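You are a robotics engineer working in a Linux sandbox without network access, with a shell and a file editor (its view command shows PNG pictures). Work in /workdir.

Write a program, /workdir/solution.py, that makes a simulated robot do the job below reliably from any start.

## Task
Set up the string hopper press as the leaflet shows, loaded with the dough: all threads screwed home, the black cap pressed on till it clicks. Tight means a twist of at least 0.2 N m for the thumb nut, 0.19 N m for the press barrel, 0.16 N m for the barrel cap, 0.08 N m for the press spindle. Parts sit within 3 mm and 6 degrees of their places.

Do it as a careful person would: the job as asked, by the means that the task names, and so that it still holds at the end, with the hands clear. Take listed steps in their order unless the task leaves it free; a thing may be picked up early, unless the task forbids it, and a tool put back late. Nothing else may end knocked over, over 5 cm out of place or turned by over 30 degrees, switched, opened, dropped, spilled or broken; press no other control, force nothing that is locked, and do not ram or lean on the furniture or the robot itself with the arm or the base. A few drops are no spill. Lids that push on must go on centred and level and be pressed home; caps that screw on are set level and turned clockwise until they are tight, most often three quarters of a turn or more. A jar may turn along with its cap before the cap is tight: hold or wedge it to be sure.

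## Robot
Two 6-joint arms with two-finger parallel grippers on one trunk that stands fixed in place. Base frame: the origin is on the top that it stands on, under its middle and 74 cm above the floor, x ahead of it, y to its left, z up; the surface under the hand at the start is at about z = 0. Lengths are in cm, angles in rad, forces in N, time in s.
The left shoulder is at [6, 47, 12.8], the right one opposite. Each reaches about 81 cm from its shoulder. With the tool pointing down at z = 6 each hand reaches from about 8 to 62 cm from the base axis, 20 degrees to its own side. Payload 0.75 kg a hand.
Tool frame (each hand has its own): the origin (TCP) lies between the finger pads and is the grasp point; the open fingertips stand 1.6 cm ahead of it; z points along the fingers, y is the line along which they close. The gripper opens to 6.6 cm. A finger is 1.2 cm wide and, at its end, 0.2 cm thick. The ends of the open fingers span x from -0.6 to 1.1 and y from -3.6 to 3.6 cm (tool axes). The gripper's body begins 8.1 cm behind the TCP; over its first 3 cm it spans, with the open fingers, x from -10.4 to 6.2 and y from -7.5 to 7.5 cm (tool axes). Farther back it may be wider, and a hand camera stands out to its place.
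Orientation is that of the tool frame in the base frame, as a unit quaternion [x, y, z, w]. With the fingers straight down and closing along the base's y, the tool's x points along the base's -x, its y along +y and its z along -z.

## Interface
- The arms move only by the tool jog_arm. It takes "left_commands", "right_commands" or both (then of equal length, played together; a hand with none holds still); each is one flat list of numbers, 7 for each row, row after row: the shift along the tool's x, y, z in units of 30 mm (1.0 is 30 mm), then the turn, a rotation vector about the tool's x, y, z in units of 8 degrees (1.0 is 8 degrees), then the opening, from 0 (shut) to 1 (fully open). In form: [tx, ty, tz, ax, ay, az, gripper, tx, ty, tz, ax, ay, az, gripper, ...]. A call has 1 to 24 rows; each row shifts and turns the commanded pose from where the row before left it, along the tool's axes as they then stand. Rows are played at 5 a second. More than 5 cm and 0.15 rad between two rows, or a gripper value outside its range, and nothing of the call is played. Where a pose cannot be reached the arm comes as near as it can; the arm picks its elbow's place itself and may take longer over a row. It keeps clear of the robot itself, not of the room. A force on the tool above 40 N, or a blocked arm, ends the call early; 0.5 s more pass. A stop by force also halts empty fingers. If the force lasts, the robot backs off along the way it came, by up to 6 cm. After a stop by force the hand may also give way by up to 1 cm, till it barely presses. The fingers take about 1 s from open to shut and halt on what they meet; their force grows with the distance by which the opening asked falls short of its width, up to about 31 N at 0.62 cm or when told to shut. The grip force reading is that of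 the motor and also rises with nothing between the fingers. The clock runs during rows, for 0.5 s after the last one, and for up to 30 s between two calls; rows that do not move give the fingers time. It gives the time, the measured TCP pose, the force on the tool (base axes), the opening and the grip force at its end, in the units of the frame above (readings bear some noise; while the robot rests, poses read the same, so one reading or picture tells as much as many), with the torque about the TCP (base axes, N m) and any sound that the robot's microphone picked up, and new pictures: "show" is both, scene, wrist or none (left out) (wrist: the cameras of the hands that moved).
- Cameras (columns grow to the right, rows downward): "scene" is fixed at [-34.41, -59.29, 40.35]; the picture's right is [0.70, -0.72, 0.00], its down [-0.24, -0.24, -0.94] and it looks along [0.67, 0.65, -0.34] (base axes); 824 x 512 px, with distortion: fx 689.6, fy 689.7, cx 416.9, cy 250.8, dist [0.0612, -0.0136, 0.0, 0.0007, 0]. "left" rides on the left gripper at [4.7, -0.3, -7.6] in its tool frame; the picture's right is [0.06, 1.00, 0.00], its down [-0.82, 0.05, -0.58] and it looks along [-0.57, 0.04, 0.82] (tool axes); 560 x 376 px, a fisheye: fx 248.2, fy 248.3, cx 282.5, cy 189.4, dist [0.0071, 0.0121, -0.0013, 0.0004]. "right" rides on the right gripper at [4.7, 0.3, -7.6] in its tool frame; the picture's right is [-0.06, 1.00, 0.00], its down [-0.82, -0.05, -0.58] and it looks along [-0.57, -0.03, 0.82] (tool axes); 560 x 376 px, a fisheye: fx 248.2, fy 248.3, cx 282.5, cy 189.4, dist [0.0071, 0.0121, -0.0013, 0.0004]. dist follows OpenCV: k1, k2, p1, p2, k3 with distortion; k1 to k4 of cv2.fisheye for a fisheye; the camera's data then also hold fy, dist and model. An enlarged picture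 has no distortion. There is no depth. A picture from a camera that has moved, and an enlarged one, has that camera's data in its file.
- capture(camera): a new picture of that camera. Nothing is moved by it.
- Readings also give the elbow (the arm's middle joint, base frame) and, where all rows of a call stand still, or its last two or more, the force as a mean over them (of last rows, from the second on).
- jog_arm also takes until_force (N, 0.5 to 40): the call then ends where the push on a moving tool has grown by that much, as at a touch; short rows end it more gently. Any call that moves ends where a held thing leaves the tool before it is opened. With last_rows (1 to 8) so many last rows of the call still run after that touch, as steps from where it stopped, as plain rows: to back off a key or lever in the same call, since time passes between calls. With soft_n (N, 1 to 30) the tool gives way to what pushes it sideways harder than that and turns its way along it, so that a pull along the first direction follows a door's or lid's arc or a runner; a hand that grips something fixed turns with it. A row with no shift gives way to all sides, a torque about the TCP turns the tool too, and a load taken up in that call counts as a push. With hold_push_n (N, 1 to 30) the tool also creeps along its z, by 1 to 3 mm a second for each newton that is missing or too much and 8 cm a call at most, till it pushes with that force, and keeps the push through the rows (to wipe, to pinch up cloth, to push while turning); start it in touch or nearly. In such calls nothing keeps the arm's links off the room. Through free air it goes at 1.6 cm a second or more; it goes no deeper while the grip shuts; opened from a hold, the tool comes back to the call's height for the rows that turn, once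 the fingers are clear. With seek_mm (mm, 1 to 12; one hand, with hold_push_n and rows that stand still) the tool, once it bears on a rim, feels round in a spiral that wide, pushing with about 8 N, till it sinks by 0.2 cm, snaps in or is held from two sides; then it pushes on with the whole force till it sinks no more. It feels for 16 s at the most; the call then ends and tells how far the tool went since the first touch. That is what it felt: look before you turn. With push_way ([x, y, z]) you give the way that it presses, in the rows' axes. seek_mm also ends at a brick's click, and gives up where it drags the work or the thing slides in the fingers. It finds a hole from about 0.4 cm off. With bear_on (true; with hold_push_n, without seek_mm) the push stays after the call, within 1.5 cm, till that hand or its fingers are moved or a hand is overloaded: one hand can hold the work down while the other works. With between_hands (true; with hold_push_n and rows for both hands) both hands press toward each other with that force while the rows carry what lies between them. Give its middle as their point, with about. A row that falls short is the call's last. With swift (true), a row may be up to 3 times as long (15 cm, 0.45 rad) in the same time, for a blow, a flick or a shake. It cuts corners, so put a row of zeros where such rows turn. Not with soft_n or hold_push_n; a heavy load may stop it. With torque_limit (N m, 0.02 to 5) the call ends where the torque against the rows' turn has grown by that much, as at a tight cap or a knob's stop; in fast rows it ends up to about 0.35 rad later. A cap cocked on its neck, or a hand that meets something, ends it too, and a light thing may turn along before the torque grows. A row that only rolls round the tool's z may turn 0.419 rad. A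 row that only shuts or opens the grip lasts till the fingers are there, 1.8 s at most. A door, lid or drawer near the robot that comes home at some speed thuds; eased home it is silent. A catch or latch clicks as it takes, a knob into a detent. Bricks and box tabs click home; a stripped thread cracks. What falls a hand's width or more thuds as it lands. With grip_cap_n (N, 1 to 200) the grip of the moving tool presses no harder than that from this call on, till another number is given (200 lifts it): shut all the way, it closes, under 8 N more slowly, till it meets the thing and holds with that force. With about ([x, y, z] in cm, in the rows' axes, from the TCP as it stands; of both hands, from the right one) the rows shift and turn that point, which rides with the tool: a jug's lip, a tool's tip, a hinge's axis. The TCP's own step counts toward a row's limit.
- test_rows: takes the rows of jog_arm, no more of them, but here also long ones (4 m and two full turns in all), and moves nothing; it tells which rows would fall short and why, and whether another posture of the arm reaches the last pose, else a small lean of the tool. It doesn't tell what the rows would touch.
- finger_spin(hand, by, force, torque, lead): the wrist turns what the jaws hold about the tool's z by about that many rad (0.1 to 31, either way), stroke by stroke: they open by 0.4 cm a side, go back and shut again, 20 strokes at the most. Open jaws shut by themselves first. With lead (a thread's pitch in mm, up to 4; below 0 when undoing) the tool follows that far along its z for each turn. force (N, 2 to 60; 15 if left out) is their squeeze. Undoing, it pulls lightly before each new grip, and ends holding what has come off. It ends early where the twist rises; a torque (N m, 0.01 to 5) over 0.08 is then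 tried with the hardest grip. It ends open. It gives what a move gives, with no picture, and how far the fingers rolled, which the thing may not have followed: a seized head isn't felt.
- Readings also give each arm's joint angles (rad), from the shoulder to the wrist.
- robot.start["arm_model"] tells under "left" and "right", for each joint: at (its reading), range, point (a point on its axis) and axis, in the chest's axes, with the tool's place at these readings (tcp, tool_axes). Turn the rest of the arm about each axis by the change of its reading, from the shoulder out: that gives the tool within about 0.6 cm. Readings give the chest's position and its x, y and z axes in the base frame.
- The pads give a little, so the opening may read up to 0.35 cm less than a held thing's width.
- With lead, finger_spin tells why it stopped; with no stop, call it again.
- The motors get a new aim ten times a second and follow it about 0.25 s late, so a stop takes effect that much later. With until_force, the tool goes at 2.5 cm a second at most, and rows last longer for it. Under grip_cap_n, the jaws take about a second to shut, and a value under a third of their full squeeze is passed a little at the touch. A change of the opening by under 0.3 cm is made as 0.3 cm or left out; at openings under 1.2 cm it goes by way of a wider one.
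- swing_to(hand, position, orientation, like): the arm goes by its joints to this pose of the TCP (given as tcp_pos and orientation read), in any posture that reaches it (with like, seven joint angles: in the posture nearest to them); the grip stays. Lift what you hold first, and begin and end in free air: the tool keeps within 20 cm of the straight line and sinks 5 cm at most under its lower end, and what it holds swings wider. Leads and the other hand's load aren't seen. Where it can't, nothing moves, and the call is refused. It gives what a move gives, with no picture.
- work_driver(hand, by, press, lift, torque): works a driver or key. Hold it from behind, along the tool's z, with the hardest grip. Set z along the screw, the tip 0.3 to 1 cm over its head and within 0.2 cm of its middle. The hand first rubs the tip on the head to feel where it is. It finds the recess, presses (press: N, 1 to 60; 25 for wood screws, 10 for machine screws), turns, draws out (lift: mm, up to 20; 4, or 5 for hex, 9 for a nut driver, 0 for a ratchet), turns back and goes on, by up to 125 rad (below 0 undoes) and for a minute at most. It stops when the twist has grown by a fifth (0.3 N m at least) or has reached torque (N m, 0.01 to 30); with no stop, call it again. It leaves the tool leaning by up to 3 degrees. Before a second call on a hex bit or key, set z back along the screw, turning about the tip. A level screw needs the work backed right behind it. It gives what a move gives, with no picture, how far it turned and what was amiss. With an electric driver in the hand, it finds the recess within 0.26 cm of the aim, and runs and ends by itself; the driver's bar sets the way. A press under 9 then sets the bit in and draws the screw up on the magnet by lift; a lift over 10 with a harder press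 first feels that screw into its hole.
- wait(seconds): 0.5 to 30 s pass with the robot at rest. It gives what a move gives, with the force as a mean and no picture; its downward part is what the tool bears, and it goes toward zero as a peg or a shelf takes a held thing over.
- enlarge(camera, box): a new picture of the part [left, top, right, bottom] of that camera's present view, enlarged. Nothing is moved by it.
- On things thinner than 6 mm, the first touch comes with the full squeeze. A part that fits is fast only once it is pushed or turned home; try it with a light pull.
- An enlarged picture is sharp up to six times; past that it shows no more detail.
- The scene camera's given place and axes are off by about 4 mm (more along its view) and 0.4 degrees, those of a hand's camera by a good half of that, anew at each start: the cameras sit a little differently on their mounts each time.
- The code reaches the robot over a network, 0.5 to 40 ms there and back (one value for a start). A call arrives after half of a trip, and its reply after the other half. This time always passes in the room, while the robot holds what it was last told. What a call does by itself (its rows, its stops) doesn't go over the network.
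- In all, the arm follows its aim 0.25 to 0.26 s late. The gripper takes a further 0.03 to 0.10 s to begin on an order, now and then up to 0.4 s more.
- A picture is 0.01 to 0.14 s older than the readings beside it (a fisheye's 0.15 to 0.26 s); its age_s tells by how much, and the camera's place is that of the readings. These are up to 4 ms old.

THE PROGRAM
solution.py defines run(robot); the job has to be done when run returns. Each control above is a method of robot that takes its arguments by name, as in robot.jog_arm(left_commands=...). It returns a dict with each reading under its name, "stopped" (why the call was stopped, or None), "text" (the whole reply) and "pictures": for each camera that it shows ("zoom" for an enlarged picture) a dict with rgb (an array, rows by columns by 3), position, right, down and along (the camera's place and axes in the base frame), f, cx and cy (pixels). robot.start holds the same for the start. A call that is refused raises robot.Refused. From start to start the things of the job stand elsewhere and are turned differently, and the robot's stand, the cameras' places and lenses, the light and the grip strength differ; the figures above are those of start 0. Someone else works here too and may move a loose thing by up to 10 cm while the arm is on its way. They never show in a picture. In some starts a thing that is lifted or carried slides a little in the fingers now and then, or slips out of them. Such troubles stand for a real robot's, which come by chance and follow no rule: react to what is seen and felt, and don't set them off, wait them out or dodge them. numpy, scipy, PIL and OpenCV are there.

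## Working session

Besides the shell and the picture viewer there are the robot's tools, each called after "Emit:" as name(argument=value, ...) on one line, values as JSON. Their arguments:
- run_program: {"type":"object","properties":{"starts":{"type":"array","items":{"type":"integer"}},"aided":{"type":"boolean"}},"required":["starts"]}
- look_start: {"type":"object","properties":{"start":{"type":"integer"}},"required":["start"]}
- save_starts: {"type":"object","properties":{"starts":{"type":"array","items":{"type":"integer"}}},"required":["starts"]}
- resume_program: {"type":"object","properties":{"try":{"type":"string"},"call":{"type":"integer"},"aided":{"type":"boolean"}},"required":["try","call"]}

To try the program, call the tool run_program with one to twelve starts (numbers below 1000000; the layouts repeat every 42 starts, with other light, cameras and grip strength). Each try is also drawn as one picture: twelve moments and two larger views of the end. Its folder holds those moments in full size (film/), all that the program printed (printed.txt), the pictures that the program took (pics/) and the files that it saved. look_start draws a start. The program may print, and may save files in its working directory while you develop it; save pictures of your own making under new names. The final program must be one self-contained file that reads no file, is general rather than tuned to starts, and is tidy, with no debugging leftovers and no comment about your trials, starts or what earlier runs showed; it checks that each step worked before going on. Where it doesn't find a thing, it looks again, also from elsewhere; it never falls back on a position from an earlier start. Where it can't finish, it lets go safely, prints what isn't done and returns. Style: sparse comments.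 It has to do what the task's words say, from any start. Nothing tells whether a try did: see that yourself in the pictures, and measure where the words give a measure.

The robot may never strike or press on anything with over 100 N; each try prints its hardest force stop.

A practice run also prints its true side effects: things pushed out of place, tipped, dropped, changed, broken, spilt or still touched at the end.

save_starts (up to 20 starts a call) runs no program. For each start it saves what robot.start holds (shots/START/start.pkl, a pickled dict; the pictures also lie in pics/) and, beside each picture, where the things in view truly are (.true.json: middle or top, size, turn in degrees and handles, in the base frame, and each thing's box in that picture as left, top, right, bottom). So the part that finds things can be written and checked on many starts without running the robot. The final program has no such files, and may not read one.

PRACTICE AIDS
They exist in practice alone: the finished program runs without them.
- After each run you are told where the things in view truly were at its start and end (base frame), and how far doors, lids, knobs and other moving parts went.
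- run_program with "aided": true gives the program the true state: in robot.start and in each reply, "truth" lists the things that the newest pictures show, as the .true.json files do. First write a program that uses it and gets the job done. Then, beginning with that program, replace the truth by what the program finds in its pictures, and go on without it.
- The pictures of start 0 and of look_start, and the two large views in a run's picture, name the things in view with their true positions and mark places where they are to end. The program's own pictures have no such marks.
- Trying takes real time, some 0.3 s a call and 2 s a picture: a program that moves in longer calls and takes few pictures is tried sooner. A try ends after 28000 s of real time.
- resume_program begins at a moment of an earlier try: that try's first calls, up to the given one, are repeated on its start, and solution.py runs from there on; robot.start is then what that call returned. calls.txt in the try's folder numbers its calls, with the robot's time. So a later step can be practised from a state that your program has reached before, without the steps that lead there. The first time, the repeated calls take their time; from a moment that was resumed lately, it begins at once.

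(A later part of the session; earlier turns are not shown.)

```bash
cd /workdir && wc -l src/*.py dev/*.py
```

```text
    96 src/a_geometry.py
   192 src/b_solids.py
    69 src/c_parts.py
   239 src/d_view.py
   345 src/e_arm.py
   227 src/f_room.py
   159 src/g_sight.py
   324 src/g_spot.py
   283 src/h_hands.py
   146 src/i_base.py
   321 src/j_job.py
    90 dev/aid.py
    55 dev/aid_old.py
    46 dev/armfit.py
    43 dev/basic.py
    17 dev/bias.py
    47 dev/bundle.py
     1 dev/cfg.py
    19 dev/cls13.py
    35 dev/d13.py
    22 dev/data.py
    34 dev/dims.py
     8 dev/dry.py
    45 dev/drypatch.py
    25 dev/fake.py
    15 dev/fing.py
    43 dev/fingfit.py
    65 dev/geo.py
    28 dev/lib.py
    41 dev/m_data.py
     6 dev/m_mech.py
    14 dev/m_nut.py
    21 dev/m_self.py
    85 dev/mech.py
    12 dev/mont.py
    35 dev/parts13.py
    17 dev/pnp13.py
    20 dev/self15.py
     8 dev/showp.py
     7 dev/tmp.py
    14 dev/why.py
  3319 total
```

```bash
cd /workdir && cat src/a_*.py src/b_*.py src/c_*.py
```

```text
"""Assembles the string hopper press with two arms, guided by the hand cameras."""
import copy
import os
from collections import namedtuple

os.environ.setdefault("OPENBLAS_NUM_THREADS", "1")

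import cv2
import numpy as np
from scipy.spatial.transform import Rotation

cv2.setNumThreads(1)
X, Y, Z = np.eye(3)
DEG = np.pi / 180
norm = np.linalg.norm


def unit(v):
    v = np.asarray(v, float)
    return v / (norm(v, axis=-1, keepdims=True) + 1e-12)


def cross(a, b):
    a, b = np.asarray(a), np.asarray(b)
    return a[..., [1, 2, 0]] * b[..., [2, 0, 1]] - a[..., [2, 0, 1]] * b[..., [1, 2, 0]]


def turn(vector):
    return cv2.Rodrigues(np.array(vector, float))[0]


def turn_vector(R):
    return Rotation.from_matrix(R[:3, :3]).as_rotvec()


def frame(R=None, p=None):
    M = np.eye(4)
    if R is not None:
        M[:3, :3] = R
    if p is not None:
        M[:3, 3] = p
    return M


def shift(x=0.0, y=0.0, z=0.0):
    return frame(p=(x, y, z))


def spin(angle, axis=Z):
    return frame(turn(axis * angle))


def inverse(M):
    return frame(M[:3, :3].T, -M[:3, :3].T @ M[:3, 3])


def carry(M, points):
    return np.asarray(points, float) @ M[:3, :3].T + M[:3, 3]


def moved(M, by):
    return frame(M[:3, :3], M[:3, 3] + by)


def orthonormal(R):
    u, _, v = np.linalg.svd(R)
    return u @ v


def angle_between(a, b):
    return float(np.arctan2(norm(cross(a, b)), np.dot(a, b)))


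def swing(a, b):
    """The shortest rotation that takes direction a to direction b."""
    axis = cross(a, b)
    if norm(axis) < 1e-9:
        axis = cross(a, X if abs(a[0]) < 0.9 else Y)
    return turn(unit(axis) * angle_between(a, b))


def heading(angle):
    return np.array([np.cos(angle), np.sin(angle), 0.0])


def wrap(angle, period=2 * np.pi):
    return (angle + period / 2) % period - period / 2


def difference(A, B):
    """Shift and turn, in the outer axes, that lead from frame B to frame A."""
    return np.r_[A[:3, 3] - B[:3, 3], turn_vector(A[:3, :3] @ B[:3, :3].T)]


def stepped(M, step):
    return frame(turn(step[3:]) @ M[:3, :3], M[:3, 3] + step[:3])


# ---------------------------------------------------------------- solids

class Lathe:
    """A solid of revolution about z; its outline runs anticlockwise in (r, z)."""

    def __init__(self, outline, faint=()):
        self.v = np.array(outline, float)
        self.d = np.roll(self.v, -1, 0) - self.v
        self.length = norm(self.d, axis=1)
        self.n = self.d[:, ::-1] * [1, -1] / self.length[:, None]
        before = np.roll(self.n, 1, 0)
        self.bend = np.arctan2(before[:, 0] * self.n[:, 1] - before[:, 1] * self.n[:, 0],
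                               (before * self.n).sum(1))
        self.sharp = abs(self.bend) > 0.42
        self.sharp[list(faint)] = False
        self.face = self.v[:, 0] + self.d[:, 0] / 2 > 1e-6
        self.low = np.array([-self.v[:, 0].max()] * 2 + [self.v[:, 1].min()])
        self.high = np.array([self.v[:, 0].max()] * 2 + [self.v[:, 1].max()])

    def edges(self, eye, step):
        """Creases and outlines seen from the eye: points, tangents, outward normals, tags."""
        r, z = self.v.T
        count = np.where(r > 0, np.maximum(8, 2 * np.pi * r / step), 0).astype(int)
        i = np.repeat(np.arange(len(r)), count)
        a = (np.arange(len(i)) - (np.cumsum(count) - count)[i] + 0.37 * i) / count[i] * 2 * np.pi
        c, s = np.cos(a), np.sin(a)
        sight = np.c_[eye[0] * c + eye[1] * s - r[i], eye[2] - z[i]]
        f0, f1 = (sight * self.n[i - 1]).sum(1) > 0, (sight * self.n[i]).sum(1) > 0
        keep = (self.sharp[i] & f0 & f1) | ((self.bend[i] > 0) & (f0 != f1))
        i, c, s = i[keep], c[keep], s[keep]
        n = unit(self.n[i - 1] + self.n[i])
        rims = (np.c_[r[i] * c, r[i] * s, z[i]], np.c_[-s, c, 0 * c],
                np.c_[n[:, 0] * c, n[:, 0] * s, n[:, 1]], i + 0.0)
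        cosine = ((self.n * self.v).sum(1) - self.n[:, 1] * eye[2]) / (self.n[:, 0] * np.hypot(*eye[:2]) + 1e-9)
        count = np.where(self.face & (abs(cosine) < 1) & (self.n[:, 0] > 0), self.length / step + 0.5, 0).astype(int)
        i = np.repeat(np.arange(len(r)), count)
        u = np.tile((np.arange(len(i)) - (np.cumsum(count) - count)[i] + 0.5) / count[i], 2)
        a = np.arctan2(eye[1], eye[0]) + np.r_[np.arccos(cosine[i]), -np.arccos(cosine[i])]
        i, c, s = np.tile(i, 2), np.cos(a), np.sin(a)
        p, d, n = self.v[i] + u[:, None] * self.d[i], self.d[i] / self.length[i, None], self.n[i]
        sides = [np.c_[w[:, 0] * c, w[:, 0] * s, w[:, 1]] for w in (p, d, n)] + [i + u]
        return [np.concatenate(pair) for pair in zip(rims, sides)]

    def first_hit(self, eye, rays):
        v, d, (nr, nz) = self.v[self.face], self.d[self.face], self.n[self.face].T
        c = nr * v[:, 0] + nz * (v[:, 1] - eye[2])
        flat, mixed, own = (rays[:, :2] ** 2).sum(1)[:, None], (rays[:, :2] @ eye[:2])[:, None], eye[:2] @ eye[:2]
        up = rays[:, 2:]
        A, B, C = nr ** 2 * flat - (nz * up) ** 2 + 1e-12, nr ** 2 * mixed + nz * up * c, nr ** 2 * own - c ** 2
        root = np.sqrt(np.maximum(B * B - A * C, 0))
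        best = np.inf
        for t in ((-B - root) / A, (-B + root) / A):
            r = np.sqrt(np.maximum(own + t * (2 * mixed + t * flat), 0)) - v[:, 0]
            z = eye[2] + t * up - v[:, 1]
            along = (r * d[:, 0] + z * d[:, 1]) / (d ** 2).sum(1)
            good = (t > 0) & (along >= 0) & (along <= 1) & (abs(r * nr + z * nz) < 1e-4)
            best = np.minimum(best, np.where(good, t, np.inf).min(1))
        return best

    def distance(self, points):
        q = np.c_[np.hypot(points[:, 0], points[:, 1]), points[:, 2]][:, None] - self.v
        u = np.clip((q * self.d).sum(2) / self.length ** 2, 0, 1)
        gap = norm(q - u[..., None] * self.d, axis=2)[:, self.face].min(1)
        z = q[..., 1]
        crossed = ((z > 0) != (z > self.d[:, 1])) & (q[..., 0] < z * self.d[:, 0] / (self.d[:, 1] + 1e-12))
        return np.where(crossed.sum(1) % 2, -gap, gap)


def slab(eye, rays, low, high):
    a, b = (low - eye) / (rays + 1e-12), (high - eye) / (rays + 1e-12)
    near, far = np.minimum(a, b).max(1), np.maximum(a, b).min(1)
    return np.where((near < far) & (far > 0), near, np.inf)


class Block:
    def __init__(self, low, high, drawn=True):
        self.low, self.high, self.drawn = np.array(low, float), np.array(high, float), drawn

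    def edges(self, eye, step):
        found = [[np.zeros((0, 3))] * 3 + [np.zeros(0)]]
        ends = self.low, self.high
        for k in range(3 * self.drawn):
            i, j = (k + 1) % 3, (k + 2) % 3
            count = max(1, int((self.high[k] - self.low[k]) / step))
            for a, b in ((0, 0), (0, 1), (1, 0), (1, 1)):
                if (eye[i] - ends[a][i]) * (a - 0.5) > 0 or (eye[j] - ends[b][j]) * (b - 0.5) > 0:
                    p, t, n = np.zeros((3, count, 3))
                    p[:, k] = self.low[k] + (np.arange(count) + 0.5) / count * (self.high[k] - self.low[k])
                    p[:, i], p[:, j], t[:, k], n[:, i], n[:, j] = ends[a][i], ends[b][j], 1, a - 0.5, b - 0.5
                    found.append([p, t, n, np.zeros(count)])
        return [np.concatenate(column) for column in zip(*found)]

    def first_hit(self, eye, rays):
        return slab(eye, rays, self.low, self.high)

    def distance(self, points):
        out = np.maximum(self.low - points, points - self.high)
        return norm(np.maximum(out, 0), axis=1) + np.minimum(out.max(1), 0)


class Wire:
    """A line drawn on a face that looks toward `out`."""

    def __init__(self, corners, out=Z):
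        self.corners, self.out = np.array(corners, float), unit(out)
        self.low, self.high = self.corners.min(0), self.corners.max(0)

    def edges(self, eye, step):
        d = np.diff(self.corners, axis=0)
        ends = np.r_[0, np.cumsum(norm(d, axis=1))]
        count = max(6, int(ends[-1] / step))
        tag = np.interp((np.arange(count) + 0.5) / count * ends[-1], ends, np.arange(len(ends)))
        i = tag.astype(int)
        return [self.corners[i] + d[i] * (tag - i)[:, None], unit(d[i]), np.tile(self.out, (count, 1)), tag]

    def first_hit(self, eye, rays):
        return np.full(len(rays), np.inf)

    def distance(self, points):
        return np.full(len(points), np.inf)


class Squashed:
    """A solid made thinner by a factor along one direction."""

    def __init__(self, solid, way, factor):
        self.solid, self.low, self.high = solid, solid.low, solid.high
        self.squash, self.stretch = (np.eye(3) + (k - 1) * np.outer(way, way) for k in (factor, 1 / factor))

    def edges(self, eye, step):
        p, t, n, tag = self.solid.edges(eye @ self.stretch, step)
        return p @ self.squash, unit(t @ self.squash), unit(n @ self.stretch), tag

    def first_hit(self, eye, rays):
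        return self.solid.first_hit(eye @ self.stretch, rays @ self.stretch)


CORNERS = np.indices((2, 2, 2)).reshape(3, -1).T
COLOURS = [None, "brass", "steel", "white", "red", "black"]


class Shape:
    """Several solids, each in a frame of its own."""

    def __init__(self, *pieces, colour=None):
        self.pieces = [(p, np.eye(4), colour) if not isinstance(p, tuple) else (*p, colour)[:3] for p in pieces]
        corners = np.array([carry(M, np.where(CORNERS, solid.high, solid.low)) for solid, M, _ in self.pieces])
        self.boxes = np.stack([corners.min(1), corners.max(1)], 1)
        self.low, self.high = corners.min((0, 1)), corners.max((0, 1))
        self.corners = np.where(CORNERS, self.high, self.low)
        self.middle, self.radius = (self.low + self.high) / 2, norm(self.high - self.low) / 2

    def placed(self, M):
        return Shape(*[(solid, M @ own, colour) for solid, own, colour in self.pieces])

    def __add__(self, other):
        return Shape(*self.pieces, *other.pieces)

    def first_hit(self, eye, rays):
        best = np.full(len(rays), np.inf)
        for solid, M, _ in self.pieces:
            o, d = (eye - M[:3, 3]) @ M[:3, :3], rays @ M[:3, :3]
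            near = np.flatnonzero(slab(o, d, solid.low - 0.01, solid.high + 0.01) < best)
            if len(near):
                best[near] = np.minimum(best[near], solid.first_hit(o, d[near]))
        return best

    def edges(self, eye, step):
        found = []
        for k, (solid, M, colour) in enumerate(self.pieces):
            p, t, n, tag = solid.edges((eye - M[:3, 3]) @ M[:3, :3], step)
            found.append([carry(M, p), t @ M[:3, :3].T, n @ M[:3, :3].T, tag + 100 * k,
                          np.full(len(p), COLOURS.index(colour))])
        p, t, n, tag, colour = [np.concatenate(column) for column in zip(*found)]
        behind = self.first_hit(eye, p + 0.02 * n - eye)
        t *= np.where((cross(p - eye, t) * n).sum(1) > 0, 1, -1)[:, None]
        seen = behind > 1
        return p[seen], t[seen], np.where(np.isinf(behind), colour, 0)[seen], tag[seen]

    def distance(self, points, within=3.0):
        best = np.full(len(points), within, float)
        low, high = points - best[:, None], points + best[:, None]
        close = ((self.boxes[:, 0] < high.max(0)) & (self.boxes[:, 1] > low.min(0))).all(1)
        for k in np.flatnonzero(close):
            (solid, M, _), box = self.pieces[k], self.boxes[k]
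            near = np.flatnonzero((low[:, 2] < box[1, 2]) & (high[:, 0] > box[0, 0]) & (low[:, 0] < box[1, 0])
                                  & (high[:, 1] > box[0, 1]) & (low[:, 1] < box[1, 1]))
            if len(near):
                best[near] = np.minimum(best[near], solid.distance((points[near] - M[:3, 3]) @ M[:3, :3]))
        return best


# ---------------------------------------------------------------- the kit (cm)

PLATE, POST_TOP, STUD_TOP, POST_SPAN = 2.2, 7.0, 9.0, 7.2
AXIS = shift(0, 2.9, 0)
POSTS = [AXIS @ shift(side * POST_SPAN) for side in (-1, 1)]
NESTS = {name: shift(x, -5.7, PLATE) for name, x in (("star disc", -6.6), ("ribbon disc", 0), ("noodle disc", 6.6))}


def ring(r):
    return Lathe([(r, 0), (r + 0.335, 0), (r + 0.335, 0.275), (r + 0.29, 0.275), (r, 0.03)], faint=range(5))


POST = Lathe([(0, PLATE), (1.29, PLATE), (1.29, 2.5), (0.79, 2.78), (0.79, POST_TOP), (0.36, POST_TOP),
              (0.36, 8.9), (0.3, STUD_TOP), (0, STUD_TOP)], faint=(2, 5, 6))
FITTINGS = ([(ring(2.115), M) for M in NESTS.values()] + [(ring(3.718), AXIS @ shift(z=PLATE))]
            + [(POST, M) for M in POSTS])
BASE = Shape(*FITTINGS, colour="brass")
PLATE_SOLID = Shape(Block((-10.5, -9.4, 0), (10.5, 9.4, PLATE)))


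def circle(r, at=(0, 0), count=24):
    a = np.arange(count) * 2 * np.pi / count
    return np.c_[np.cos(a), np.sin(a)] * r + at


def figure(corners, z):
    return Wire(np.c_[corners, np.full(len(corners), z)][np.r_[:len(corners), 0]])


def square(half):
    return half * np.array([(1, 1), (-1, 1), (-1, -1), (1, -1)])


CUP = Lathe([(0, 0), (1.92, 0), (2.0, 0.08), (2.0, 1.08), (1.79, 1.08), (1.79, 0.28), (0, 0.28)], faint=[1])
STAR = circle(1, count=12) * np.tile([[1.17], [0.504]], (6, 1))
SLOT = square(1) * (1.105, 0.135) + (0, 0.4)
SHAPES = {
    "star disc": Shape(CUP, figure(STAR, 0.3), colour="brass"),
    "ribbon disc": Shape(CUP, figure(SLOT, 0.3), figure(-SLOT, 0.3), colour="brass"),
    "noodle disc": Shape(CUP, *[figure(circle(0.36, at), 0.3) for at in circle(0.88, count=3)], colour="brass"),
    "steel disc": Shape(CUP),
    "saucer": Shape(Lathe([(0, 0), (3.31, 0), (4.37, 1.13), (4.6, 2.0), (4.49, 2.0), (4.27, 1.17), (3.25, 0.1), (0, 0.1)],
                          faint=(2, 5))),
    "bridge": Shape(Block((-8.8, -2.79, 0), (8.8, 2.79, 0.48)),
                    Lathe([(1.74, 0.48), (2.51, 0.48), (2.51, 1.41), (2.2, 1.41), (2.08, 1.29), (2.08, 0.91), (1.74, 0.91)],
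                          faint=(0, 4, 5)),
                    *[figure(circle(0.47, (x, 0)), 0.48) for x in (-POST_SPAN, POST_SPAN)], colour="brass"),
    "nut": Shape(Lathe([(0.55, 0), (0.79, 0), (0.79, 0.6), (1.4, 0.6), (1.4, 1.8), (0.416, 1.8), (0.416, 0.13)]),
                 colour="brass"),
    "dough": Shape(Lathe([(0, 0), (1.35, 0), (1.62, 0.15), (1.7, 0.5), (1.7, 4.3), (1.62, 4.65), (1.35, 4.8), (0, 4.8)],
                         faint=range(8)), colour="white"),
    "barrel": Shape(Lathe([(2.59, 0), (2.85, 0), (2.85, 1.41), (2.4, 1.41), (2.4, 8.54), (2.2, 8.54), (2.09, 8.4),
                           (2.09, 1.0), (2.59, 1.0)]), colour="brass"),
    "piston": Shape(Lathe([(0, 0), (1.83, 0), (2.01, 0.19), (2.01, 1.23), (0.7, 1.23), (0.7, 2.83), (0, 2.83)],
                          faint=(1, 2)), colour="brass"),
    "cap": Shape(Lathe([(2.5, 0), (2.85, 0), (2.85, 1.72), (1.3, 1.72), (1.3, 3.32), (0.93, 3.32), (0.735, 3.12),
                        (0.735, 1.1), (2.5, 1.1)]), colour="brass"),
    "spindle": Shape(Lathe([(0, 0), (0.47, 0), (0.675, 0.2), (0.675, 4.37), (1.38, 4.37), (1.38, 5.77), (0, 5.77)]),
                     Block((-0.48, -0.48, 5.77), (0.48, 0.48, 7.33)),
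                     Lathe([(0, 7.33), (0.295, 7.33), (0.295, 8.13), (0.17, 8.28), (0, 8.28)]), colour="brass"),
    "wheel": Shape(Lathe(circle(0.48, (3.62, 0.5), 16)), Lathe([(0, 0), (1.305, 0), (1.305, 1.56), (0, 1.56)]),
                   Block((-3.2, -0.29, 0.26), (3.2, 0.29, 0.68)), Block((-0.29, -3.2, 0.26), (0.29, 3.2, 0.68)),
                   figure(square(0.543), 1.56), colour="red"),
    "black cap": Shape(Lathe([(0.36, 0), (1.0, 0), (1.0, 1.31), (0.7, 1.62), (0, 1.62), (0, 1.1), (0.36, 1.1)]),
                       colour="black"),
}
FOLDS = {"star disc": 6, "ribbon disc": 2, "noodle disc": 3, "bridge": 2, "spindle": 4, "wheel": 4}
```

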